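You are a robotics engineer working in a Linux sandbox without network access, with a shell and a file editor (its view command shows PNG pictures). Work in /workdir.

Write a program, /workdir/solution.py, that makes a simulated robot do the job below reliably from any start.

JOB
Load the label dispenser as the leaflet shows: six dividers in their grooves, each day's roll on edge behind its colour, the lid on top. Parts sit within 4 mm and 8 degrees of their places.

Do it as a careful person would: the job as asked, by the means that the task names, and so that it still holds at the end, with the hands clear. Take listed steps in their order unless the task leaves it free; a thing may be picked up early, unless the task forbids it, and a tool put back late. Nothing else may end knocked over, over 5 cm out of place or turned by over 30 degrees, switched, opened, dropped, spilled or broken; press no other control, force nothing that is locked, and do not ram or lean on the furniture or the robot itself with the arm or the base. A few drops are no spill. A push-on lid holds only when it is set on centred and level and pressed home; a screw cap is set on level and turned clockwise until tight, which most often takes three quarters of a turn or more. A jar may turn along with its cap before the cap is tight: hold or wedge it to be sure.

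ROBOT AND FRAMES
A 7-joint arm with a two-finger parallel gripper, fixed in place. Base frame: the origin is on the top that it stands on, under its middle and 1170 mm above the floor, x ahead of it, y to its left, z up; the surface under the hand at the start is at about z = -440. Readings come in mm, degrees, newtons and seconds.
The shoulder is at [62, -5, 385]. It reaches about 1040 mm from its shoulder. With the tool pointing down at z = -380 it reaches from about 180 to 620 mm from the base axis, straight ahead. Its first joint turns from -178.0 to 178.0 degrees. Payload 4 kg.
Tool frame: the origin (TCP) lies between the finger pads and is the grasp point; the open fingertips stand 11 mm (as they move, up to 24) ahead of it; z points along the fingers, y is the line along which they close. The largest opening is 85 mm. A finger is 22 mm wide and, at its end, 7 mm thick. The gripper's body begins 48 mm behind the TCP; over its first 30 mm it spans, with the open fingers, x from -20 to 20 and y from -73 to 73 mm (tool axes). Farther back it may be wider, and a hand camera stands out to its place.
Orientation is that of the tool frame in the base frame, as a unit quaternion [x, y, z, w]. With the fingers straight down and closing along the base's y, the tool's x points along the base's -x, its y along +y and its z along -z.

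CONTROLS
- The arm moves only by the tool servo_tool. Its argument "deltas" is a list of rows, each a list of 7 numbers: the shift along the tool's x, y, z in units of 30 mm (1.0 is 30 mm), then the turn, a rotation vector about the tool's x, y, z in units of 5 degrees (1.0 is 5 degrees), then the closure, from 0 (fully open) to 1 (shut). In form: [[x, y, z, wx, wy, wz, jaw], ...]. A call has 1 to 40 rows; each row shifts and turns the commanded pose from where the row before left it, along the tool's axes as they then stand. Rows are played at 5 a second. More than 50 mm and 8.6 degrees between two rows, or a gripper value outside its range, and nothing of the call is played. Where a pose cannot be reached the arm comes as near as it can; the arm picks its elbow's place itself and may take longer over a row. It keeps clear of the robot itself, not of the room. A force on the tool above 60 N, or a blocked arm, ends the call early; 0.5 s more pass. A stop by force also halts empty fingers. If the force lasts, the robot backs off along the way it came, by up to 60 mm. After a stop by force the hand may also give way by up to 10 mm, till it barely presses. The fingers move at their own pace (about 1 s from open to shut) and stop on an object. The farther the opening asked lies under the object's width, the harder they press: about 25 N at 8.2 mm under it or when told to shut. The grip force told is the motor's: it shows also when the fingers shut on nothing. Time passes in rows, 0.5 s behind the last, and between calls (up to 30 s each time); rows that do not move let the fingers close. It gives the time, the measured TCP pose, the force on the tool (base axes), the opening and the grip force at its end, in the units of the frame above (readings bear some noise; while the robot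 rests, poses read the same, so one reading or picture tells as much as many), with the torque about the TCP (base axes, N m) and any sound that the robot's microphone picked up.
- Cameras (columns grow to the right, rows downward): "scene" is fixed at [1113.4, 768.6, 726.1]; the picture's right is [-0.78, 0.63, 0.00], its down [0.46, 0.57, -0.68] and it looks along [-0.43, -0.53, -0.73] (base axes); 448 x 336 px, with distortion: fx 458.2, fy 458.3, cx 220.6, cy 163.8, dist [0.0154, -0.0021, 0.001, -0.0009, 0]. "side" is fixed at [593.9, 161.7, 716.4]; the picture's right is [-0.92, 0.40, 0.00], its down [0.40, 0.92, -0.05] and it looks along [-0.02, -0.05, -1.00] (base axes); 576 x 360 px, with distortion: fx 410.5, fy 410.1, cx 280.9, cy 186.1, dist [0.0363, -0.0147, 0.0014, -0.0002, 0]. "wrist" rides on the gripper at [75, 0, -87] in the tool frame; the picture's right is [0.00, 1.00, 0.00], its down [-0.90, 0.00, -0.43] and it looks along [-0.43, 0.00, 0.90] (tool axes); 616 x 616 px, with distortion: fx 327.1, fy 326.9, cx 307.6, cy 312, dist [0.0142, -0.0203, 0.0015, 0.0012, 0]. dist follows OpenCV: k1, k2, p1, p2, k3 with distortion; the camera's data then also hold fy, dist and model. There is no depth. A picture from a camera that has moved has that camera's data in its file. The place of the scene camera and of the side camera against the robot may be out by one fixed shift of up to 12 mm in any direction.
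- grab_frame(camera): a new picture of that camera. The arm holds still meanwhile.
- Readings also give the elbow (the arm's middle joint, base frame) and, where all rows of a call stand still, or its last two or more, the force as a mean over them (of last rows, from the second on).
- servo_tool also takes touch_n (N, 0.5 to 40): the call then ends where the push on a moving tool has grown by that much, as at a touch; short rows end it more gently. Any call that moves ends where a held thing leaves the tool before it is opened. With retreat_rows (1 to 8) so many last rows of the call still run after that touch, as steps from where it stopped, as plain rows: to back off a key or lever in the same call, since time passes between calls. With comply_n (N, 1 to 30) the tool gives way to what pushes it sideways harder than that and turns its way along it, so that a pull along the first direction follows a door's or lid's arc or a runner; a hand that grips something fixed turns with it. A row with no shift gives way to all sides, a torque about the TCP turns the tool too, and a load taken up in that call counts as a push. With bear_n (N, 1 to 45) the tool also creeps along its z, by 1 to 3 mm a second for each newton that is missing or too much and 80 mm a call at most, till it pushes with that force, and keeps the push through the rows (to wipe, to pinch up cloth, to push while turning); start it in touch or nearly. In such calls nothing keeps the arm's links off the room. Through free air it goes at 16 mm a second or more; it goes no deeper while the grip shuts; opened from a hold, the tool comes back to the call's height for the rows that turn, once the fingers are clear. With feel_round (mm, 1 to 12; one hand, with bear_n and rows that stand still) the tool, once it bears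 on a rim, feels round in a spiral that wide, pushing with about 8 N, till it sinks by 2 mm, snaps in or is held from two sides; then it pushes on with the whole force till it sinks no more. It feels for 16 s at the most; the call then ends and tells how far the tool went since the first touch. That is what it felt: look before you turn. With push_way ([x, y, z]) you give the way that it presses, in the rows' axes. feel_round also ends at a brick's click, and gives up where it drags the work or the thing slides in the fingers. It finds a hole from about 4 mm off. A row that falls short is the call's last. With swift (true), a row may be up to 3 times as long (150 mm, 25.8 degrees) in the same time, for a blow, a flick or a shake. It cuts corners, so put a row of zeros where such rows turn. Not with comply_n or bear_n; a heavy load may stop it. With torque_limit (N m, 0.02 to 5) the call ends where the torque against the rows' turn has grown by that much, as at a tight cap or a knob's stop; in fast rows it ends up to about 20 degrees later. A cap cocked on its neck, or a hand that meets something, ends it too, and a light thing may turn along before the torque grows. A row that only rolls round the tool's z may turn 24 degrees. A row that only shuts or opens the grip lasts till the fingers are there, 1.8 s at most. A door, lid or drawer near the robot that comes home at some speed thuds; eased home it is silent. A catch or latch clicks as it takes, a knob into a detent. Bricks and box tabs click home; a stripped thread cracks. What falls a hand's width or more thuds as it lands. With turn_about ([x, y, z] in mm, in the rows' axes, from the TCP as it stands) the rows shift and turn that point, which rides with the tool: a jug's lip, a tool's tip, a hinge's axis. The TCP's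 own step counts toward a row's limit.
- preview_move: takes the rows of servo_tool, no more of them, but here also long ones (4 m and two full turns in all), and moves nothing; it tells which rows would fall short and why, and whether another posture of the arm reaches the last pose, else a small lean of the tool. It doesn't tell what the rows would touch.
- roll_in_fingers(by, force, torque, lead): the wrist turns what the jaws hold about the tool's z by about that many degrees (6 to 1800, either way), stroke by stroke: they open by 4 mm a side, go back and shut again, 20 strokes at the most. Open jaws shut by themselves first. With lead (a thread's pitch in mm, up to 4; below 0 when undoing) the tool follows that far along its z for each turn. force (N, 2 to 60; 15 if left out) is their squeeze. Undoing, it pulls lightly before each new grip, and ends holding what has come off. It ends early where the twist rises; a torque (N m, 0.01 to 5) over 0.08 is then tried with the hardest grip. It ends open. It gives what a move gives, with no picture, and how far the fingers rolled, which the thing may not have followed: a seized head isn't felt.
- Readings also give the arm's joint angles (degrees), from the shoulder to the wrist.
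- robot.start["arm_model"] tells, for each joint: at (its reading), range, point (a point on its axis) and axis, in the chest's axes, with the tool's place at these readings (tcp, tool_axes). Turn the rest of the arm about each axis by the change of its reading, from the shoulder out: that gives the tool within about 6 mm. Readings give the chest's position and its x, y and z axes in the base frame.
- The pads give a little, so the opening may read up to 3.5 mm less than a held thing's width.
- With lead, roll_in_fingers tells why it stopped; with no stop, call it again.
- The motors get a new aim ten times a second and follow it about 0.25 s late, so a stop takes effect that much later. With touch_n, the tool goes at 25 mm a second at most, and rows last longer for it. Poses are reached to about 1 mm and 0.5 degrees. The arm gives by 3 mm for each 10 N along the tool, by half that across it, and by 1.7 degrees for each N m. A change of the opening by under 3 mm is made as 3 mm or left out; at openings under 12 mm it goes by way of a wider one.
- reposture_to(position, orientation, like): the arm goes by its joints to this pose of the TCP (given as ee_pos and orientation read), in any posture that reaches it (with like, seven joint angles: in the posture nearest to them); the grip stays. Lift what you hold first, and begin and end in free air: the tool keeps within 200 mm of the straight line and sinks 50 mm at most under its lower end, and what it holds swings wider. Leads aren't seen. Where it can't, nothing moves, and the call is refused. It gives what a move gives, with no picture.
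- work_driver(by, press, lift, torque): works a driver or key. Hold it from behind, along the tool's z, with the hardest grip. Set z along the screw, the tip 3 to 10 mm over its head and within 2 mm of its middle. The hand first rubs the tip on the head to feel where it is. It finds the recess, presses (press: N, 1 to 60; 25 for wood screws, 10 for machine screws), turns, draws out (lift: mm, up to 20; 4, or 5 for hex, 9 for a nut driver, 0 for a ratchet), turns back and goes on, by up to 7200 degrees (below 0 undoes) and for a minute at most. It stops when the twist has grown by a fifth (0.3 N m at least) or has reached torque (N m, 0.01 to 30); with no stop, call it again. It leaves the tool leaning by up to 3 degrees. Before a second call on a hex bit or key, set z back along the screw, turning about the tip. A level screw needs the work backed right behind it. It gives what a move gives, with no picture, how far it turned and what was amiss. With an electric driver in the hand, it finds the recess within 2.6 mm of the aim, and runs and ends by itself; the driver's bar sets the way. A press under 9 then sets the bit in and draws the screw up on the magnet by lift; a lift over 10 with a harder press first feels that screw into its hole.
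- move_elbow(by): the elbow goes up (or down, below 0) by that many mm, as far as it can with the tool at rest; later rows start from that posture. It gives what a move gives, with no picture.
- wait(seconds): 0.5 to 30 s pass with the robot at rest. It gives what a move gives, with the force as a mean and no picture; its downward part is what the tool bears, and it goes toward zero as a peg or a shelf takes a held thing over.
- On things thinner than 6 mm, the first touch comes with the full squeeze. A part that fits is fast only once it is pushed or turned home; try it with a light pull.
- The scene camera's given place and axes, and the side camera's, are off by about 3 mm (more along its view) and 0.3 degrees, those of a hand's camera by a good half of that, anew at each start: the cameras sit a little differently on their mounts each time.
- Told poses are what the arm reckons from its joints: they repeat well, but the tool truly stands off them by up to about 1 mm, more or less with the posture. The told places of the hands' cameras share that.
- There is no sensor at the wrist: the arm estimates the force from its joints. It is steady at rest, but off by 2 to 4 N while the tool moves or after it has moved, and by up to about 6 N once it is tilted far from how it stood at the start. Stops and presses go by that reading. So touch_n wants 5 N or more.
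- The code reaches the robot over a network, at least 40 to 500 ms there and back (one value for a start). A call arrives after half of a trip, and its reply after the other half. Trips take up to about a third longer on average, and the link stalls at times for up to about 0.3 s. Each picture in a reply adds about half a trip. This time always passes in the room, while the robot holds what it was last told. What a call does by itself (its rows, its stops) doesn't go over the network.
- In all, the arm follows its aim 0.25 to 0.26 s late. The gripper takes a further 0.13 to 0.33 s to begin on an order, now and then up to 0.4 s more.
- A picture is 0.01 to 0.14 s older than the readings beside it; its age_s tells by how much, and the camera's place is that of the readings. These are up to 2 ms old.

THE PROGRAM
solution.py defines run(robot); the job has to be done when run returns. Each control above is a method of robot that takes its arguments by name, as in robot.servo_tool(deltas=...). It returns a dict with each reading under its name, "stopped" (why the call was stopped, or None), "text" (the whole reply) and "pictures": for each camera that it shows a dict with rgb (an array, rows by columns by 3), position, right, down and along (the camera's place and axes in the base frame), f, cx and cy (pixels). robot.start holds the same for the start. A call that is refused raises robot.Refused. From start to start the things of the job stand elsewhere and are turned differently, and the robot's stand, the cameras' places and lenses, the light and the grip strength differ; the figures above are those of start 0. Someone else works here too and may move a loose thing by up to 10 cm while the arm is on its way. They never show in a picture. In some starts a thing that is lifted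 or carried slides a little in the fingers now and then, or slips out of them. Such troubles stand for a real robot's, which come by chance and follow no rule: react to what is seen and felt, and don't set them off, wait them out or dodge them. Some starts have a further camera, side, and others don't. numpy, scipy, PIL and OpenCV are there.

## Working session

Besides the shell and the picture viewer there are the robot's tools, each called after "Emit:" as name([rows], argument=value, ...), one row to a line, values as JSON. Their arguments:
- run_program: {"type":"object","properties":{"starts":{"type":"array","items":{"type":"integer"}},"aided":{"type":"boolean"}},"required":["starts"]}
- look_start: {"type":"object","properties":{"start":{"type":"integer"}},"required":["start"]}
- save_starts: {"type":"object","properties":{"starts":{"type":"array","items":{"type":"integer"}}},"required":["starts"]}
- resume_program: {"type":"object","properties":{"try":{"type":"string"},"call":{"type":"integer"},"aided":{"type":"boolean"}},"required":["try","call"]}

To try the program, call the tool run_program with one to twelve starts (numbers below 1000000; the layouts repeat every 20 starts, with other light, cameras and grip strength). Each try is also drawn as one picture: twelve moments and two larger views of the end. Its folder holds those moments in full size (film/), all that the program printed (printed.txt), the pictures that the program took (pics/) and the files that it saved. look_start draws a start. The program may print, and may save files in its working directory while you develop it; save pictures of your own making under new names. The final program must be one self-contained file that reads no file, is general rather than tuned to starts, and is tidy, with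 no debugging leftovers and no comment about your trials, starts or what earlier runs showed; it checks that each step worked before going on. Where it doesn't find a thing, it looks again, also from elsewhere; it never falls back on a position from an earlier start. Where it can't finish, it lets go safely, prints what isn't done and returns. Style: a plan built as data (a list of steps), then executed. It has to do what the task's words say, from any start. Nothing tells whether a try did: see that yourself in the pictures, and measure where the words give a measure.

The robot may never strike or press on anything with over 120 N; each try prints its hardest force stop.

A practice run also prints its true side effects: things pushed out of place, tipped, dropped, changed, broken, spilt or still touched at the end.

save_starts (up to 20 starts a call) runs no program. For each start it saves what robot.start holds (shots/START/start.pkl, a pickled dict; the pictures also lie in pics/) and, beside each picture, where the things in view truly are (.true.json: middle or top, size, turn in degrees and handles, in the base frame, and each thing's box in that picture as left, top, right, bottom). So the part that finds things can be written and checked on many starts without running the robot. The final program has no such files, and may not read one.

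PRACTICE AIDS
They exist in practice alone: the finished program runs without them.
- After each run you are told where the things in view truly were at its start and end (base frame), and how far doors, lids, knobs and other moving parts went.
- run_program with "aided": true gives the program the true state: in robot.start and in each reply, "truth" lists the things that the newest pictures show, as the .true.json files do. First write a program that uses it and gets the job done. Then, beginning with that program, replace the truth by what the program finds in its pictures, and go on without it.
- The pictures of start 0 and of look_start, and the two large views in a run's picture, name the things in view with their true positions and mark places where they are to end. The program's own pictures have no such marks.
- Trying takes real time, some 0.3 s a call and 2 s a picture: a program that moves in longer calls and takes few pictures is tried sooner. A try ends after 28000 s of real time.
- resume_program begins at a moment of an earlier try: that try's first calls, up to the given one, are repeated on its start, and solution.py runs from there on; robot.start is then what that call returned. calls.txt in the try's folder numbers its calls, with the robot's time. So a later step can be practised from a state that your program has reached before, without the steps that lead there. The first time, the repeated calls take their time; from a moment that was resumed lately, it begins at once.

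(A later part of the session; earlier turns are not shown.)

```bash
cd /workdir && cat src/d_arm.py src/e_bench.py
```

```text
# ---------------------------------------------------------------------------- the arm

FULL_OPENING, WRIST_LENGTH, NEAREST, FARTHEST = 85.0, 309.5, 262.0, 720.0


def tool_pose(position, heading, lean=(0, 0, 0)):
    """The tool pointing down with its camera towards heading, then leaned by a rotation vector."""
    return pose_of(position, lean) @ pose_of(turn=heading * Z) @ pose_of(turn=180 * X)


def lean_of(pose):
    axis = np.cross(-Z, pose[:3, 2])
    sine = np.linalg.norm(axis) + 1e-12
    return axis / sine * np.degrees(np.arctan2(sine, -pose[2, 2]))


def lean_angle(pose):
    return np.degrees(np.arccos(np.clip(-pose[..., 2, 2], -1, 1)))


def heading_of(pose):
    """Where the camera's side of the tool would point if the lean were undone."""
    return bearing(pose[..., :3, 0] + pose[..., :3, 2] * pose[..., 2:3, 0] / (1 + 1e-9 - pose[..., 2:3, 2]))


def rows_through(poses, opening):
    steps = [inverse(a) @ b for a, b in zip(poses, poses[1:])]
    return [[*map(float, step[:3, 3] / 30), *map(float, turn_of(step) / 5), 1 - opening / FULL_OPENING] for step in steps]


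class Arm:
    """Moves the tool through poses and keeps track of the pose last commanded."""

    def __init__(self, robot):
        self.robot, self.state = robot, robot.start
        self.aim, self.opening = self.pose, FULL_OPENING
        self.mount = calibrate_wrist([robot.start["pictures"]["wrist"]])
        first_joint = np.array(robot.start["arm_model"]["point"][0])
        self.shoulder = np.array(robot.start["chest position"]) + first_joint * (1, 1, 0)

    @property
    def pose(self):
        return pose_of(self.state["ee_pos"], Rotation.from_quat(self.state["orientation"]).as_matrix())

    @property
    def width(self):
        return self.state["gripper_width"]

    def view(self, camera="wrist"):
        picture = self.robot.grab_frame(camera=camera)["pictures"][camera]
        return View(picture, self.mount, max(self.width, 0)) if camera == "wrist" else View(picture)

    def stretch(self, pose):
        """How far the wrist would be beyond its farthest place (above 0) or its nearest (below 0)."""
        distance = np.linalg.norm(pose[..., :3, 3] - WRIST_LENGTH * pose[..., :3, 2] - self.shoulder, axis=-1)
        return distance - np.clip(distance, NEAREST, FARTHEST)

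    def reachable(self, pose):
        """The pose, leaned as far as it takes to bring the wrist within reach."""
        outwards = np.cross(pose[:3, 3] - self.shoulder, Z)
        for _ in range(90):
            stretch = self.stretch(pose)
            if abs(stretch) < 4:
                break
            pose = turned(pose, 0.5 * np.sign(stretch) * unit(outwards), pose[:3, 3])
        return pose

    def twist(self, pose):
        """The camera's heading, counted from straight away from the shoulder."""
        return wrap(heading_of(pose) - bearing(pose[..., :3, 3] - self.shoulder))

    def line(self, start, goal, stride, eased=True):
        """Poses on the way from start to goal. The camera never swings past the robot's side of the tool."""
        origin, run = start[:3, 3], goal[:3, 3] - start[:3, 3]
        sweep = wrap(bearing(goal[:3, 3] - self.shoulder) - bearing(origin - self.shoulder))
        turn, tilt = self.twist(goal) - self.twist(start) + sweep, lean_of(goal) - lean_of(start)
        if abs(wrap(turn)) < 15:
            turn = wrap(turn)
        size = max(np.linalg.norm(run) / stride, np.hypot(turn, np.linalg.norm(tilt)) / (stride / 5))
        count = max(1, int(np.ceil(size)))
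        pace = np.minimum(1, 0.4 * np.minimum(np.arange(count + 2) + 1, np.arange(count + 2)[::-1] + 1))
        pace = pace if eased and count > 1 else np.ones(count)
        shares = np.cumsum(pace)[:-1] / pace.sum()
        return [self.reachable(tool_pose(origin + s * run, heading_of(start) + s * turn, lean_of(start) + s * tilt))
                for s in shares] + [goal]

    def route(self, start, goals, stride, eased=True):
        poses = [start]
        for goal in goals:
            if max(apart(poses[-1], goal)) > 0.05:
                poses += self.line(poses[-1], goal, stride, eased)
        return poses

    def play(self, poses, **options):
        """Runs through the poses. Returns why the arm stopped early, or None."""
        for first in range(0, len(poses) - 1, 40):
            part = poses[first:first + 41]
            self.state = self.robot.servo_tool(deltas=rows_through(part, self.opening), **options)
            stopped = self.state["stopped"] or ("out of reach" if "out of reach" in self.state["text"] else None)
            if stopped:
                self.aim = self.pose
                return stopped
            self.aim = part[-1]
        return None

    def move(self, *goals, stride=36.0):
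        """Moves through free air."""
        poses = self.route(self.aim, goals, stride)
        stopped = self.play(poses + poses[-1:])
        if stopped:
            raise Trouble(f"the arm stopped: {stopped}")
        miss = inverse(self.aim) @ self.pose
        share = 0.25 if np.linalg.norm(miss[:3, 3]) < 3 else 1.0
        self.aim = self.aim @ pose_of(share * miss[:3, 3], share * turn_of(miss))

    def feel(self, goal, force, stride=4.0):
        """Moves slowly until it is there or touches. Returns how far short it ended."""
        stopped = self.play(self.route(self.aim, [goal], stride, False), touch_n=force)
        if stopped and "as much as was asked" not in stopped:
            raise Trouble(f"the arm stopped: {stopped}")
        return float(np.linalg.norm(self.pose[:3, 3] - goal[:3, 3]))

    def grip(self, opening):
        self.opening = float(opening)
        self.play([self.aim] * 3)

    def raise_elbow(self):
        self.state = self.robot.move_elbow(by=300)
        self.aim = self.pose

    def can_follow(self, goals):
        """Whether the joints allow a way through these poses."""
        for stride in (120, 200, 400):
            poses = self.route(self.aim, goals, stride, False)
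            if len(poses) <= 41:
                break
        reply = self.robot.preview_move(deltas=rows_through(poses, self.opening))
        return "short" not in reply["text"]
# ---------------------------------------------------------------------------- what stands where

CLEAR_HEIGHT, SURE = 160.0, 1.0


@dataclass(eq=False)
class Thing:
    name: str
    shape: Shape
    pose: np.ndarray = field(default_factory=pose_of)
    contents: list = field(default_factory=list)
    colour: np.ndarray = None
    astray: bool = False
    misses: list = field(default_factory=list)

    @property
    def position(self):
        return self.pose[:3, 3]

    def whole(self):
        """Its shape together with what stands in it."""
        return joined([(thing.shape, inverse(self.pose) @ thing.pose) for thing in (self, *self.contents)])

    def move_to(self, pose):
        """Sets it down level at another pose, with all that stands in it."""
        pose = pose_of(pose[:3, 3], bearing(pose[:3, 0]) * Z)
        for thing in self.contents:
            thing.pose = pose @ inverse(self.pose) @ thing.pose
        self.pose = pose


class Bench:
    """Finds the things on the table and keeps track of them."""

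    def __init__(self, arm):
        self.arm, self.table, self.floor, self.known, self.overviews = arm, None, None, [], []
        self.start_view = View(arm.robot.start["pictures"]["wrist"], arm.mount)
        self.dispenser, self.lid = Thing("dispenser", DISPENSER), Thing("lid", LID)
        self.rack = Thing("rack", RACK, contents=[Thing("divider", DIVIDER, slot) for slot in RACK_SLOTS])
        self.tray = Thing("tray", TRAY, contents=[Thing("roll", ROLL, slot) for slot in TRAY_SLOTS])
        self.dividers, self.rolls = [], []

    def bodies(self, *but):
        return [(thing.pose, thing.shape.solids) for thing in self.known if thing not in but]

    def holder_of(self, part):
        return next((thing for thing in self.known if part in thing.contents), None)

    def above(self, pose, height=CLEAR_HEIGHT):
        return self.arm.reachable(shifted(pose, (self.table + height - pose[2, 3]) * Z))

    def travel(self, goal, least=CLEAR_HEIGHT):
        """Goes up, across and down."""
        height = max(self.arm.aim[2, 3] - self.table, goal[2, 3] - self.table, least)
        self.arm.move(self.above(self.arm.aim, height), self.above(goal, height), goal)

    def look_at(self, points, eye):
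        """A picture from about the given place, with the hand turned so that it shows the points."""
        arm = self.arm
        arm.opening = FULL_OPENING

        def cost(pose):
            unseen = 1 - self.start_view.moved_to(pose, arm.opening).sees(points).mean()
            return 150 * unseen + np.linalg.norm(lean_of(pose)) + abs(arm.twist(pose)) / 15 + 99 * (abs(arm.twist(pose)) > 135)

        headings = bearing(eye - arm.shoulder) + np.arange(0, 360, 15)
        pose = min((arm.reachable(tool_pose(eye, h) @ pose_of(-arm.mount[:3, 3])) for h in headings), key=cost)
        hand = hand_shape(arm.opening, arm.opening).points
        while self.floor and self.floor.headroom(apply(pose, hand), self.floor.terrain(5)) < 30:
            pose = arm.reachable(shifted(pose, 15 * Z))
        self.travel(pose)
        return arm.view()

    def look_down(self, spot, height, half):
        """A picture of the table round a spot, from a camera that high above it."""
        spot = np.array([spot[0], spot[1], self.table])
        eye = spot + height * Z + 0.15 * height * unit((spot - self.arm.shoulder) * (1, 1, 0))
        return self.look_at(ground_grid(spot, half, half / 4).reshape(-1, 3), eye)

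    def views_round(self, spot, height):
        """The overviews at hand, then new ones from above a spot and from all round it."""
        yield from list(self.overviews)
        outwards = bearing(spot - self.arm.shoulder)
        for offset in (0 * X, 280 * level(outwards + 90), 280 * level(outwards - 90), 180 * level(outwards)):
            yield self.look_down(spot + offset, height, 300)

    def best_match(self, thing, view, spot, half, depth=0.4):
        """Where round a spot the thing fits a view best. It may stand about depth off the table's height."""
        shape, others = thing.whole(), self.bodies(thing, *thing.contents)
        yaws = bearing(thing.pose[:3, 0]) + np.arange(-90, 90, 4)
        guesses = EdgeMaps(view, (spot[0], spot[1], self.table), half).candidates(shape, np.eye(4), yaws, 6)
        free = [guess for guess in guesses if all(
            np.linalg.norm((guess[:3, 3] - other.position)[:2]) > 70
            for other in self.known if other is not thing and other.shape in (DISPENSER, RACK, TRAY))]
        fits = [fit(shape, guess, [view], (4, 4, depth, 0.1, 0.1, 2), others) for guess in free]
        return max(fits, key=lambda found: found.evidence, default=Fit(thing.pose))

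    def find(self, thing, spot):
        """Looks for a thing until a close picture bears it out. Returns that picture."""
        for overview in self.views_round(spot, 500):
            guess = self.best_match(thing, overview, spot, 480)
            note("guess", thing.name, guess)
            if guess.merit < 0.8 * FOUND:
                continue
            view = self.look_down(guess.pose[:3, 3], 330, 120)
            found = self.best_match(thing, view, guess.pose[:3, 3], 200)
            note("find", thing.name, found)
            if found.merit > FOUND:
                thing.move_to(found.pose)
                self.known += [new for new in (thing, *thing.contents) if new not in self.known]
                return view
        raise Trouble(f"the {thing.name} is not to be seen")

    def track(self, thing, view):
        """Makes sure that a thing is still where it was, and follows it if not."""
        stayed = fit(thing.whole(), thing.pose, [view], (3, 3, 0.4, 0.1, 0.1, 1.5), self.bodies(thing, *thing.contents))
        moved = self.best_match(thing, view, thing.position, 240)
        note("track", thing.name, stayed, moved)
        return moved if moved.merit > stayed.merit + 0.03 and moved.evidence > stayed.evidence else stayed

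    # The survey

    def find_dispenser(self):
        """Finds the table's height and the dispenser. The hand stays high until both are sure."""
        arm, start = self.arm, self.start_view.tool[2, 3]
        scene, heights = arm.view("scene"), np.arange(start - 800, start - 120, 10)
        self.table = table_height(scene, [self.start_view], heights)
        spot = sight_point(scene, self.table)
        views = [self.start_view]
        for view in self.views_round(spot, max(520, start - self.table + 90)):
            views.append(view)
            self.table = table_height(scene, views, heights)
            guess = self.best_match(self.dispenser, view, spot, 480, 12)
            note("first", self.table, guess)
            if guess.merit < FOUND:
                continue
            self.table = guess.pose[2, 3]
            second = self.look_down(guess.pose[:3, 3], 430, 300)
            guess = self.best_match(self.dispenser, second, guess.pose[:3, 3], 200, 10)
            note("second", guess)
            if guess.merit > FOUND:
                self.table, self.dispenser.pose = guess.pose[2, 3], guess.pose
                self.known, self.overviews = [self.dispenser], [second, view]
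                return
        raise Trouble("the dispenser is not to be seen")

    def read_strip(self):
        """Tells the dispenser's front from its back by the colour strip, and measures the table's height."""
        dispenser, views = self.dispenser, self.overviews[:1]
        if dispenser.pose[:3, 1] @ (dispenser.position - self.arm.shoulder) > 0:
            dispenser.pose = dispenser.pose @ pose_of(turn=180 * Z)
        for _ in range(2):
            patches = [strip_patch(bay) for bay in range(7)]
            view = self.look_at(apply(dispenser.pose, DISPENSER.points[::8]), apply(dispenser.pose, (0, -175, 290)))
            found = self.best_match(dispenser, view, dispenser.position, 240, 3)
            views = [*views, view] if apart(found.pose, dispenser.pose)[0] < 12 else [view]
            found = fit(DISPENSER, found.pose, views, (2, 2, 4, 0.05, 0.05, 0.7))
            note("strip fit", found)
            if found.merit > FOUND:
                dispenser.pose, self.table = found.pose, found.pose[2, 3]
                colours = [ink(view, apply(dispenser.pose, patch), []) for patch in patches]
                note("strip", colours, all(c is not None for c in colours) and likeness_to_week(colours))
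                if all(colour is not None for colour in colours) and likeness_to_week(colours) > 0.5:
                    return
            dispenser.pose = dispenser.pose @ pose_of(turn=180 * Z)
        raise Trouble("the colour strip is not to be read")

    def find_dividers(self):
        self.rack.move_to(self.dispenser.pose)
        self.find(self.rack, self.dispenser.position)
        self.dividers = sorted(self.rack.contents, key=lambda divider: apart(divider.pose, self.dispenser.pose)[0])

    def find_rolls(self):
        self.tray.move_to(self.dispenser.pose)
        view, rolls = self.find(self.tray, self.dispenser.position), self.tray.contents
        colours = [roll_colour(view, roll.pose, self.bodies(roll)) for roll in rolls]
        note("rolls", colours, [roll.pose for roll in rolls])
        if any(colour is None for colour in colours):
            raise Trouble("a roll is hidden")
        order = np.argsort(days_of(colours))
        note("week", likeness_to_week([colours[k] for k in order]))
        if likeness_to_week([colours[k] for k in order]) < 0.8:
            raise Trouble("the rolls do not have the colours of the days")
        self.rolls = [rolls[k] for k in order]
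        for k, day in zip(order, DAYS):
            rolls[k].name, rolls[k].colour = f"{day} roll", colours[k]

    def find_lid(self):
        self.lid.pose = self.dispenser.pose
        self.find(self.lid, self.dispenser.position)

    # Parts that have gone astray

    def forget(self, part):
        holder = self.holder_of(part)
        if holder:
            holder.contents.remove(part)
        self.known, part.astray = [thing for thing in self.known if thing is not part], True

    def within_sector(self, point):
        """The point, swung round the robot's base into the sector that the job takes up: there the arm has room."""
        middle = bearing(self.dispenser.position)
        spread = np.concatenate([wrap(bearing(apply(holder.pose, holder.shape.points)) - middle) for holder in (self.rack, self.tray)])
        angle = wrap(bearing(point) - middle)
        return apply(pose_of(turn=(np.clip(angle, spread.min(), spread.max()) - angle) * Z), point)

    def go_home(self):
        """Takes the hand upright over the dispenser, with the elbow up."""
        spot = self.dispenser.position
        self.travel(self.above(tool_pose(spot, bearing(spot - self.arm.shoulder))))
        self.arm.raise_elbow()

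    def look_round(self, spot):
        outwards, patch = bearing(spot - self.arm.shoulder), ground_grid(spot, 80, 20).reshape(-1, 3)
        eyes = [spot + 400 * Z + 60 * level(outwards), *(spot + 290 * Z + 140 * level(outwards + turn) for turn in (90, 0, -90))]
        return [self.look_at(patch, self.within_sector(eye)) for eye in eyes]

    def map_floor(self, views):
        self.floor = FloorPlan(views, self.known, self.dispenser.position)

    def review(self, views):
        """Follows the things that a fall has pushed a little, and forgets the parts that it has knocked away."""
        for thing in (self.dispenser, self.rack, self.tray):
            found = fit(thing.whole(), thing.pose, views, (3, 3, 0.4, 0.1, 0.1, 1.5), self.bodies(thing, *thing.contents))
            if found.merit > FOUND and found.count > 300:
                thing.move_to(found.pose)
        for part in [thing for thing in self.known if thing.shape in SKETCHES and thing not in self.dispenser.contents]:
            found = fit(part.shape, part.pose, views, (1.5, 1.5, 1, 0, 1, 1), self.bodies(part))
            if found.count > 100 and found.merit < 0.8 * FOUND:
                note("forget", part.name, found)
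                self.forget(part)

    def owner_of(self, part, pose, views):
        """Which missing part shows at a pose: dividers are all alike, rolls differ in colour."""
        colours = [roll_colour(view, pose, self.bodies()) for view in views] if part.shape is ROLL else []
        colours = [colour for colour in colours if colour is not None]
        if not colours:
            return part
        missing = [roll for roll in self.rolls if roll not in self.known]
        note("colour", colours, [(roll.name, roll.colour) for roll in missing])
        return min(missing, key=lambda roll: np.median([unlikeness(roll.colour, colour) for colour in colours]))

    def places_to_look(self, part, overviews):
        """Where a part was last, then wherever something like it shows from high up."""
        tried = [part.position * (1, 1, 0) + self.table * Z]
        yield tried[0]
        for _, pose in sightings(part.shape, overviews, self.known, self.floor, self.dispenser.position, wide=True):
            spot = pose[:3, 3] * (1, 1, 0) + self.table * Z
            if len(tried) < 4 and cdist([spot], tried).min() > 60:
                tried.append(spot)
                yield spot

    def tidied(self, shape, pose):
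        """The same pose with x along the dispenser's and a roll's z upmost; exactly flat if it lies on the table."""
        if pose[:3, 0] @ self.dispenser.pose[:3, 0] < 0:
            pose = pose @ pose_of(turn=180 * Z)
        if shape is ROLL:
            pose = pose @ pose_of(turn=-bearing(pose[2, :0:-1]) * X)
        tilt = np.degrees(np.cross(pose[:3, 0], np.sign(pose[2, 0]) * Z))
        gap = pose[2, 3] - self.table - shape.points[:, 0].max()
        return shifted(turned(pose, tilt, pose[:3, 3]), -gap * Z) if np.linalg.norm(tilt) < 4 and abs(gap) < 2.5 else pose

    def sighted(self, part, views, spot):
        """Yields (credit, pose) for where a part may be. Other missing parts that show there are noted."""
        for credit, pose in sightings(part.shape, views, self.known, self.floor, spot):
            if nearness(part.shape, pose, self.known, self.table)[1].min() > -5:
                owner, pose = self.owner_of(part, pose, views), self.tidied(part.shape, pose)
                note("sighting", owner.name, credit, pose)
                if owner is part:
                    yield credit - 0.05 * sum(apart(pose, missed)[0] < 8 for missed, _ in part.misses), pose
                elif credit > SURE:
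                    owner.pose = pose
                    self.known.append(owner)

    def locate(self, part):
        """Finds a part that may lie anywhere and anyhow, and ends with the hand over the dispenser."""
        self.forget(part)
        self.go_home()
        self.overviews, options = [], []
        overviews = list(self.views_round(self.dispenser.position, 520))
        self.map_floor(overviews)
        for spot in self.places_to_look(part, overviews):
            views = self.look_round(spot)
            self.review(views)
            options += [(credit, pose, views) for credit, pose in self.sighted(part, views, spot)]
            if any(credit > SURE for credit, _, _ in options):
                break
        if not options:
            raise Trouble(f"the {part.name} is not to be seen")
        _, part.pose, views = max(options, key=lambda option: option[0])
        self.known.append(part)
        note("located", part.name, part.pose, [(t.name, t.pose) for t in self.known], self.table)
        self.map_floor(overviews + views)
        self.go_home()
```

```bash
cd /workdir && cat src/c_zzz_fallen.py; cat lay.py pl.py pl2.py
```

```text
# ---------------------------------------------------------------------------- finding what has fallen

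def tilts(step, most=90):
    """Turns that lean z all round by up to an angle, about step degrees apart."""
    rings = [(tilt, max(1, round(360 * np.sin(np.radians(tilt)) / step))) for tilt in np.arange(0, most + 1, step)]
    return [pose_of(turn=tilt * level(360 * k / count)) for tilt, count in rings for k in range(count)]


def outside(points, bodies):
    """How far each point lies outside the (pose, solids) bodies; below 0 if it lies in one."""
    distance = np.full(len(points), 1e3)
    for pose, solids in bodies:
        local = apply(inverse(pose), points)
        for normals, low, high in solids:
            along = local @ normals.T
            distance = np.minimum(distance, np.maximum(low - along, along - high).max(1))
    return distance


def edge_cells(shape, pose, view, bodies):
    """The direction, row and column of each of a shape's edge points that a view shows."""
    points, tangents = apply(pose, shape.points), shape.tangents @ pose[:3, :3].T
    shown = view.sees(points, bodies) & on_outline(shape, pose, view)
    pixels = view.project(points[shown])[0]
    columns, rows = np.rint(pixels).astype(int).T
    return direction_index(view.project(points[shown] + tangents[shown])[0] - pixels), rows, columns


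def unexplained_edges(view, things):
    """A picture's edges, sorted by their direction, without those of the given things."""
    maps = directed_edges(cv2.GaussianBlur(view.rgb, (0, 0), 0.7), 1.2)
    explained = np.zeros_like(maps)
    bodies = [(thing.pose, thing.shape.solids) for thing in things]
    for thing in things:
        directions, rows, columns = edge_cells(thing.shape, thing.pose, view, bodies)
        for turn in (-1, 0, 1):
            explained[(directions + turn) % 12, rows, columns] = 1
    maps *= 1 - 0.85 * np.array([cv2.dilate(m, np.ones((5, 5))) for m in explained])
    maps = np.array([cv2.GaussianBlur(cv2.dilate(m, np.ones((3, 3))), (0, 0), 1.2) for m in maps])
    return maps - 0.8 * maps.mean(0)


class EdgeVolume:
    """How well several views bear out an unexplained edge, by its direction and its place over the table."""
    DIRECTIONS = np.array([tilt[:3, 2] for tilt in tilts(22.5)])

    def __init__(self, views, things, centre, half, height, cell):
        self.cell, sides = cell, np.arange(-half, half, cell)
        grid = centre + np.stack(np.meshgrid(sides, sides, np.arange(0, height, cell), indexing="ij"), -1)
        points = grid.reshape(-1, 3)
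        bodies = [(thing.pose, thing.shape.solids) for thing in things if np.abs(thing.position - centre).max() < half + 130]
        total = np.zeros((len(self.DIRECTIONS), len(points)), np.float32)
        self.bodies, self.edges = bodies, [(view, unexplained_edges(view, things)) for view in views]
        for view, maps in self.edges:
            seen = view.sees(points, bodies)
            pixels = view.project(points[seen])[0]
            slopes = np.stack([view.project(points[seen] + axis)[0] - pixels for axis in (X, Y, Z)], -1).astype(np.float32)
            columns, rows = np.rint(pixels).astype(int).T
            total[:, ~seen] += 0.1
            for k, direction in enumerate(self.DIRECTIONS.astype(np.float32)):
                total[k, seen] += maps[direction_index(slopes @ direction), rows, columns]
        total[:, outside(points, bodies) < -1.5] = -len(views)
        self.worth = (total * (200 / len(views))).astype(np.int16).reshape(-1, *grid.shape[:3])
        self.grid, self.remoteness = grid, (((grid - centre)[..., :2] / half) ** 2).sum(-1)

    def support(self, shape, pose):
        """How well the unexplained edges bear out a shape at a pose."""
        worth = []
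        for view, maps in self.edges:
            worth += list(maps[edge_cells(shape, pose, view, [*self.bodies, (pose, shape.solids)])])
        return np.mean(worth)

    def candidates(self, sketch, turns, floor):
        """Yields poses of a sketch turned in the given ways: good matches near the middle and off the clutter first."""
        size = np.array(self.worth.shape[1:])
        best, best_turn = np.zeros(size, np.float32), np.zeros(size, int)
        for number, turn in enumerate(turns):
            points = apply(turn, sketch.points)
            cells = np.rint(points / self.cell).astype(int)
            directions = np.abs(apply(turn, sketch.tangents) @ self.DIRECTIONS.T).argmax(1)
            shown = np.flatnonzero(~hidden(points, 500 * Z, [(turn, sketch.solids)]))
            low = np.maximum(-cells.min(0), 0)
            high = np.maximum(size - cells.max(0), low)

            def window(cell):
                return tuple(map(slice, low + cell, high + cell))

            total = np.zeros(high - low, np.int16)
            for k in shown:
                total += self.worth[directions[k]][window(cells[k])]
            better = total > best[window(0)] * len(shown)
            best[window(0)][better], best_turn[window(0)][better] = total[better] / len(shown), number
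        best, given = best / 200 - 0.12 * self.remoteness - floor.clutter[floor.cells(self.grid)], []
        for cell in zip(*np.unravel_index(np.argsort(-best, axis=None)[:3000], size)):
            pose = shifted(turns[best_turn[cell]], self.grid[cell])
            points = apply(pose, sketch.points)
            if all(cdist(points, other).min(1).max() > 3 * self.cell for other in given):
                given.append(points)
                yield pose


@dataclass
class Sketch:
    """A part's main edges and the ways in which it may lie, for a search in a block with such cells."""
    shape: Shape
    turns: list
    cell: int
    spread: tuple


FLAT = pose_of(turn=90 * Y)
SKETCHES = {
    DIVIDER: Sketch(make_shape([(side * 37 * Y - 24 * Z, side * 37 * Y + 24 * Z, 1) for side in (-1, 1)]
                               + [(side * 29.5 * Z - 32 * Y, side * 29.5 * Z + 32 * Y, 1) for side in (-1, 1)], [], 7),
                    [tilt @ pose_of(turn=spin * Z) @ FLAT for tilt in tilts(9) for spin in range(0, 180, 9)],
                    3, (2, 2, 2, 3, 3, 3)),
    ROLL: Sketch(make_shape([(x * X + r * upright(a), x * X + r * upright(a + 20), 1) for x in (-12.5, 12.5)
                             for r in (ROLL_RADIUS + 0.4, CORE_RADIUS) for a in range(0, 360, 20)], ROLL.solids, 99),
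                 [tilt @ FLAT for tilt in tilts(9)], 3, (2, 2, 2, 0, 3, 3)),
    LID: Sketch(make_shape(rectangle(0, 0, 118.3, 45.7, LID_TOP) + rectangle(0, 0, 29.5, 6.2, HANDLE_TOP - 0.8), [], 14),
                [tilt @ pose_of(turn=spin * Z) for tilt in tilts(6, 54) for spin in range(0, 180, 4)],
                5, (3, 3, 3, 3, 2, 2)),
}


def nearness(shape, pose, things, table):
    """Points on a shape and on the things round it, and how far each is from the other party."""
    own = apply(pose, shape.points)
    near = [thing for thing in things if outside(thing.position[None], [(pose, shape.solids)])[0] < 160]
    theirs = np.vstack([np.zeros((0, 3))] + [apply(thing.pose, thing.shape.points) for thing in near])
    gaps = np.minimum(own[:, 2] - table, outside(own, [(thing.pose, thing.shape.solids) for thing in near]))
    return np.vstack([own, theirs]), np.concatenate([gaps, outside(theirs, [(pose, shape.solids)])])


def rests(shape, pose, things, table, slack):
    """Whether a part at this pose would be borne by what it touches."""
    points, gaps = nearness(shape, pose, things, table)
    touching = points[gaps < slack] - pose[:3, 3]
    return len(touching) > 0 and min((touching @ level(a)).max() for a in range(0, 360, 15)) > -2 * slack


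def pierced(shape, pose, things):
    """How many points of the holders would stand over a part at this pose."""
    points = np.vstack([apply(thing.pose, thing.shape.points) for thing in things if thing.shape not in SKETCHES])
    core = [(normals, low + np.minimum(3, (high - low) / 4), high - np.minimum(3, (high - low) / 4)) for normals, low, high in shape.solids]
    return hidden(points, pose[:3, 3] - 1e4 * Z, [(pose, core)]).sum()


class FloorPlan:
    """Where the table is bare, and where something unknown covers it."""
    CELL, HALF = 10.0, 600.0

    def __init__(self, views, things, centre):
        self.grid = ground_grid(centre, self.HALF, self.CELL)
        points, bodies = self.grid.reshape(-1, 3), [(thing.pose, thing.shape.solids) for thing in things]
        gap = outside(points + 3 * Z, bodies)
        votes, explained = np.zeros(len(points)), np.zeros(len(points), bool)
        for view in views:
            image, seen = rectify(view, self.grid)
            logs, covered = np.log(image + 12).reshape(-1, 3), hidden(points, view.eye, bodies)
            shown = seen.ravel() & ~covered
            explained |= seen.ravel() & covered
            if (shown & (gap < 40)).sum() > 50:
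                logs -= np.median(logs[shown & (gap < 40)], 0)
                votes += shown * np.where((logs.std(1) < 0.075) & (logs.mean(1) > -0.7), 1, -1)
        size, patch = self.grid.shape[:2], np.ones((3, 3))
        bare = binary_opening((votes > 0).reshape(size), patch)
        unknown = binary_opening(~bare & ~explained.reshape(size), patch)
        self.depth = self.CELL * distance_transform_edt(unknown)
        self.room = self.CELL * distance_transform_edt(~unknown & (gap > self.CELL / 2).reshape(size))
        self.clutter = np.maximum(cv2.GaussianBlur(unknown * 1.0, (0, 0), 60 / self.CELL) - 0.25, 0)
        self.table = centre[2]

    def cells(self, points):
        cells = np.clip(np.rint((points - self.grid[0, 0]) / self.CELL).astype(int), 0, len(self.grid) - 1)
        return cells[..., 1], cells[..., 0]

    def terrain(self, slope, things=()):
        """The heights of the given things, and of the unknown ones if these rise at such a slope.

        Those may be as high as a standing leaflet, or as the top that the robot stands on.
        """
        tops = np.full(self.depth.shape, -np.inf)
        for points in (apply(thing.pose, thing.shape.points) for thing in things):
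            np.maximum.at(tops, self.cells(points), points[:, 2])
        unknown = np.minimum(self.table + slope * self.depth, max(self.table + 290, 0))
        return np.maximum(maximum_filter(tops, 3), np.where(self.depth > 0, unknown, -np.inf))

    def headroom(self, points, terrain):
        return (points[..., 2] - terrain[self.cells(points)]).min(-1)

    def bare_spots(self, radius):
        return self.grid[::3, ::3][self.room[::3, ::3] > radius]


def sightings(shape, views, things, floor, centre, wide=False):
    """(credit, pose) for where round a spot a part of this shape shows, apart from the things known; the likeliest first."""
    sketch, table = SKETCHES[shape], centre[2]
    bodies = [(thing.pose, thing.shape.solids) for thing in things]
    block_size = (450, 70, 5) if wide else (45 * sketch.cell, 30 + 32 * sketch.cell, sketch.cell)
    volume, ranked = EdgeVolume(views, things, centre, *block_size), []
    guesses = (guess for guess in volume.candidates(sketch.shape, sketch.turns, floor) if rests(shape, guess, things, table, 6))
    for guess, flip in itertools.product(itertools.islice(guesses, 16), (0, 180) if shape is DIVIDER else (0,)):
        found = fit(shape, guess @ pose_of(turn=flip * X), views, sketch.spread, bodies)
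        if found.merit > 0.8 * FOUND:
            pose = found.pose
            overlap = max(0, -2 - nearness(shape, pose, things, table)[1].min()) + min(pierced(shape, pose, things), 16) / 2
            doubt = 0.03 * overlap + 0.1 * (not rests(shape, pose, things, table, 3)) + floor.clutter[floor.cells(pose[:3, 3])]
            ranked.append((found.merit + volume.support(shape, pose) - doubt, pose))
    return sorted(ranked, key=lambda pair: -pair[0])
from pl import *
def layout(s):
    T={}
    for f in glob.glob(f'shots/{s}/pics/*.true.json'):
        for t in json.load(open(f))['things']: T[(t['name'],tuple(t['centre']))]=t
    T=list(T.values()); g=lambda k:[t for t in T if k in t['name']]
    d=g('label dispenser')[0]; table=d['foot_top_z'][0]
    P=lambda c,y:pose_of((c[0],c[1],table),y*Z)
    D=g('divider'); D=[t for t in D if t['name']=='divider']; R=g('label roll'); l=g('lid')[0]
    disp=Thing('dispenser',DISPENSER,P(d['centre'],d['yaw'])); lid=Thing('lid',LID,P(l['centre'],l['yaw']))
    rack=Thing('rack',RACK,P(np.mean([t['centre'] for t in D],0),D[0]['yaw'])); tray=Thing('tray',TRAY,P(np.mean([t['centre'] for t in R],0),R[0]['yaw']+90))
    return table,disp,lid,rack,tray,len(D),len(R)
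class SynFloor(FloorPlan):
    def __init__(s,things,centre):
        s.grid=ground_grid(centre,s.HALF,s.CELL); s.table=centre[2]; x,y=s.grid[...,0],s.grid[...,1]
        unknown=((x<400)&(y>-160)&(y<300))|(x<190)|(y<-300)|(y>480) if s.table<-100 else ((x>455)&(y>-410)&(y<-10))|(x<0)|(y>170)|(y<-660)|((x<170)&(y>-140))
        gap=outside(s.grid.reshape(-1,3)+3*Z,[(t.pose,t.shape.solids) for t in things]).reshape(x.shape)
        s.depth=s.CELL*distance_transform_edt(unknown); s.room=s.CELL*distance_transform_edt(~unknown&(gap>5))
def bench_of(s,loaded,rolls=0,missing=1):
    """loaded dividers in the dispenser, `missing` astray"""
    table,disp,lid,rack,tray,_,_=layout(s)
    slots=sorted([rack.pose@p for p in RACK_SLOTS],key=lambda p:np.linalg.norm(p[:3,3]-disp.position))
    if disp.pose[1,0]<0: disp.pose=disp.pose@pose_of(turn=180*Z)
    th=[disp,lid,rack,tray]+[Thing('divider',DIVIDER,disp.pose@pose_of((PITCH*(k-2.5),0,35))) for k in range(loaded)]+[Thing('divider',DIVIDER,p) for p in slots[loaded+missing:]]
    th+=[Thing('roll',ROLL,disp.pose@pose_of((PITCH*(k-3),0,32.5))) for k in range(rolls)]+[Thing('roll',ROLL,tray.pose@p) for p in TRAY_SLOTS[rolls+(loaded==6):]]
    return FakeBench(FakeArm(SHO),th,table,SynFloor(th,disp.position))
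SHELF=[0,2,3,4,5,6,8,9,13,14,15,16,17,18]
if __name__=='__main__':
    ims=[]
    for s in SHELF+[1,7]:
        b=bench_of(s,0); im=np.full((300,260,3),255,np.uint8); o=np.array([300,-330]) if b.table<0 else np.array([0,-660]); k=1/2.9 if b.table>=0 else 1/2.7
        px=lambda P:((P[...,:2]-o)*k).astype(int)
        for r in (600,690): cv2.circle(im,tuple(px(np.array([0,0.]))),int(r*k),(255,150,150),1)
        for t in b.known:
            for u in px(apply(t.pose,t.shape.points)): cv2.circle(im,tuple(u),0,(0,0,0),-1)
        ims.append(label(im,f'{s} {layout(s)[-2:]}')[:,:190])
    montage(ims,8,'v/a.png',1)
from q4 import *
class FakeArm(Arm):
    def __init__(s,shoulder): s.shoulder=shoulder; s.aim=np.eye(4)
    def can_follow(s,g): return True
class FakeBench(Bench):
    def __init__(s,arm,things,table,floor):
        s.arm,s.known,s.table,s.floor=arm,things,table,floor
        for t in things:
            if t.name in('dispenser','rack','tray','lid'): setattr(s,t.name,t)
def tl(T): return f"{T[:3,3].round().astype(int).tolist()} lean{lean_angle(T):.0f}>{bearing(T[:3,2]):.0f} hd{heading_of(T):.0f}"
def pp(T): return f"{T[:3,3].round().astype(int).tolist()} n{T[:3,0].round(1).tolist()} up{T[2,2]:.1f}"
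SHO=np.array([60,0,384.7])
def chain_plan(b,part,steps=4):
    k=sum(t.shape is part.shape and np.linalg.norm(t.position-b.dispenser.position)<110 for t in b.known if t is not part)
    goal=b.dispenser.pose@(pose_of((PITCH*(min(k,5)-2.5),0,35)) if part.shape is DIVIDER else pose_of((PITCH*(min(k,6)-3),0,32.5)))
    part.astray=True; out=[]; t0=time.time()
    for _ in range(steps):
        p=Planner(b.arm,b,part)
        g=p.loading_grip(goal)
        if g: out.append('LOAD'); break
        try: g,st=p.transfer(goal)
        except Trouble: out.append('FAIL'); break
        out.append(f'c{_N[-1][2]:.0f} w{g.width:.0f} L{lean_angle(part.pose@g.take):.0f}/{lean_angle(st@g.hold):.0f} {pp(st)}'); part.pose=b.tidied(part.shape,st)
    return ' | '.join(out)+f' {time.time()-t0:.0f}s'
import dv; _N=dv._N
if __name__=='__main__':
  for a in sys.argv[1:]:
    run,ns=a.split(':'); L=load('runs/'+run.replace('/','_start')); V=views_of(L)
    for n in map(int,ns.split(',')):
        e=[e for e in L if e[0]=='note' and e[2][0]=='located' and e[1]==n][0]
        th=[Thing(k,SH.get(k,ROLL),p) for k,p in e[2][3]]
        vs=[v for k,v in V.items() if k<=n+(8 if run.startswith('012') else 0)][-8:]
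        b=FakeBench(FakeArm(SHO),th,e[2][4],FloorPlan(vs,th,th[0].position))
        print(run,n,pp(th[-1].pose),'=>',chain_plan(b,th[-1]),flush=True)
from pl import *
def case(run,n):
    L=load('runs/'+run.replace('/','_start')); V=views_of(L)
    e=[e for e in L if e[0]=='note' and e[2][0]=='located' and e[1]==n][0]
    th=[Thing(k,SH.get(k,ROLL),p) for k,p in e[2][3]]
    vs=[v for k,v in V.items() if k<=n+(8 if run.startswith('012') else 0)][-8:]
    return FakeBench(FakeArm(SHO),th,e[2][4],FloorPlan(vs,th,th[0].position)),th[-1]
if __name__=='__main__':
  for run,n in (('013/3',80),('013/5',40)):
    b,part=case(run,n); p=Planner(b.arm,b,part); S=p.stations(); goal=b.dispenser.pose@pose_of((-16,0,35))
    print('spots',np.unique(S[0][:,:2,3].round(),axis=0).astype(int).tolist())
    on=np.full(S.shape[1],np.inf)
    for g in p.kind.grips[::2]:
        if b.arm.stretch(goal@g.hold)==0: on=np.minimum(on,g.cost/3+p.strain(S[0]@g.take,g))
    print('onward',np.isfinite(on).sum(),np.unique(S[0][np.isfinite(on),:2,3].round(),axis=0).astype(int).tolist())
    for g in p.kind.other_grips:
        if g.width==75 and 25<lean_angle(g.hold)<62 and g.give<1 and abs(apply(g.hold,fingertip(75)*Z)[2])<12 and g.hold[0,2]>0:
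            T=S[0]@g.hold; r=np.abs(b.arm.stretch(T))<4; tw=np.abs(b.arm.twist(T))<165
            c=p.strain(T,g); c2=p.strain(T,g,False)
            print(round(lean_angle(g.hold)),'camup' if g.hold[2,0]>0 else 'camdown','reach',r.sum(),'twist',(r&tw).sum(),'unk',np.isfinite(c2).sum(),'things',np.isfinite(c).sum(),'on',(r&tw&np.isfinite(on)).sum(),np.isfinite(c2+on).sum(),np.isfinite(c+on).sum(),[(e[0],len(e[1]),e[3]) for e in p.station_costs(S,g,g.hold)])
```

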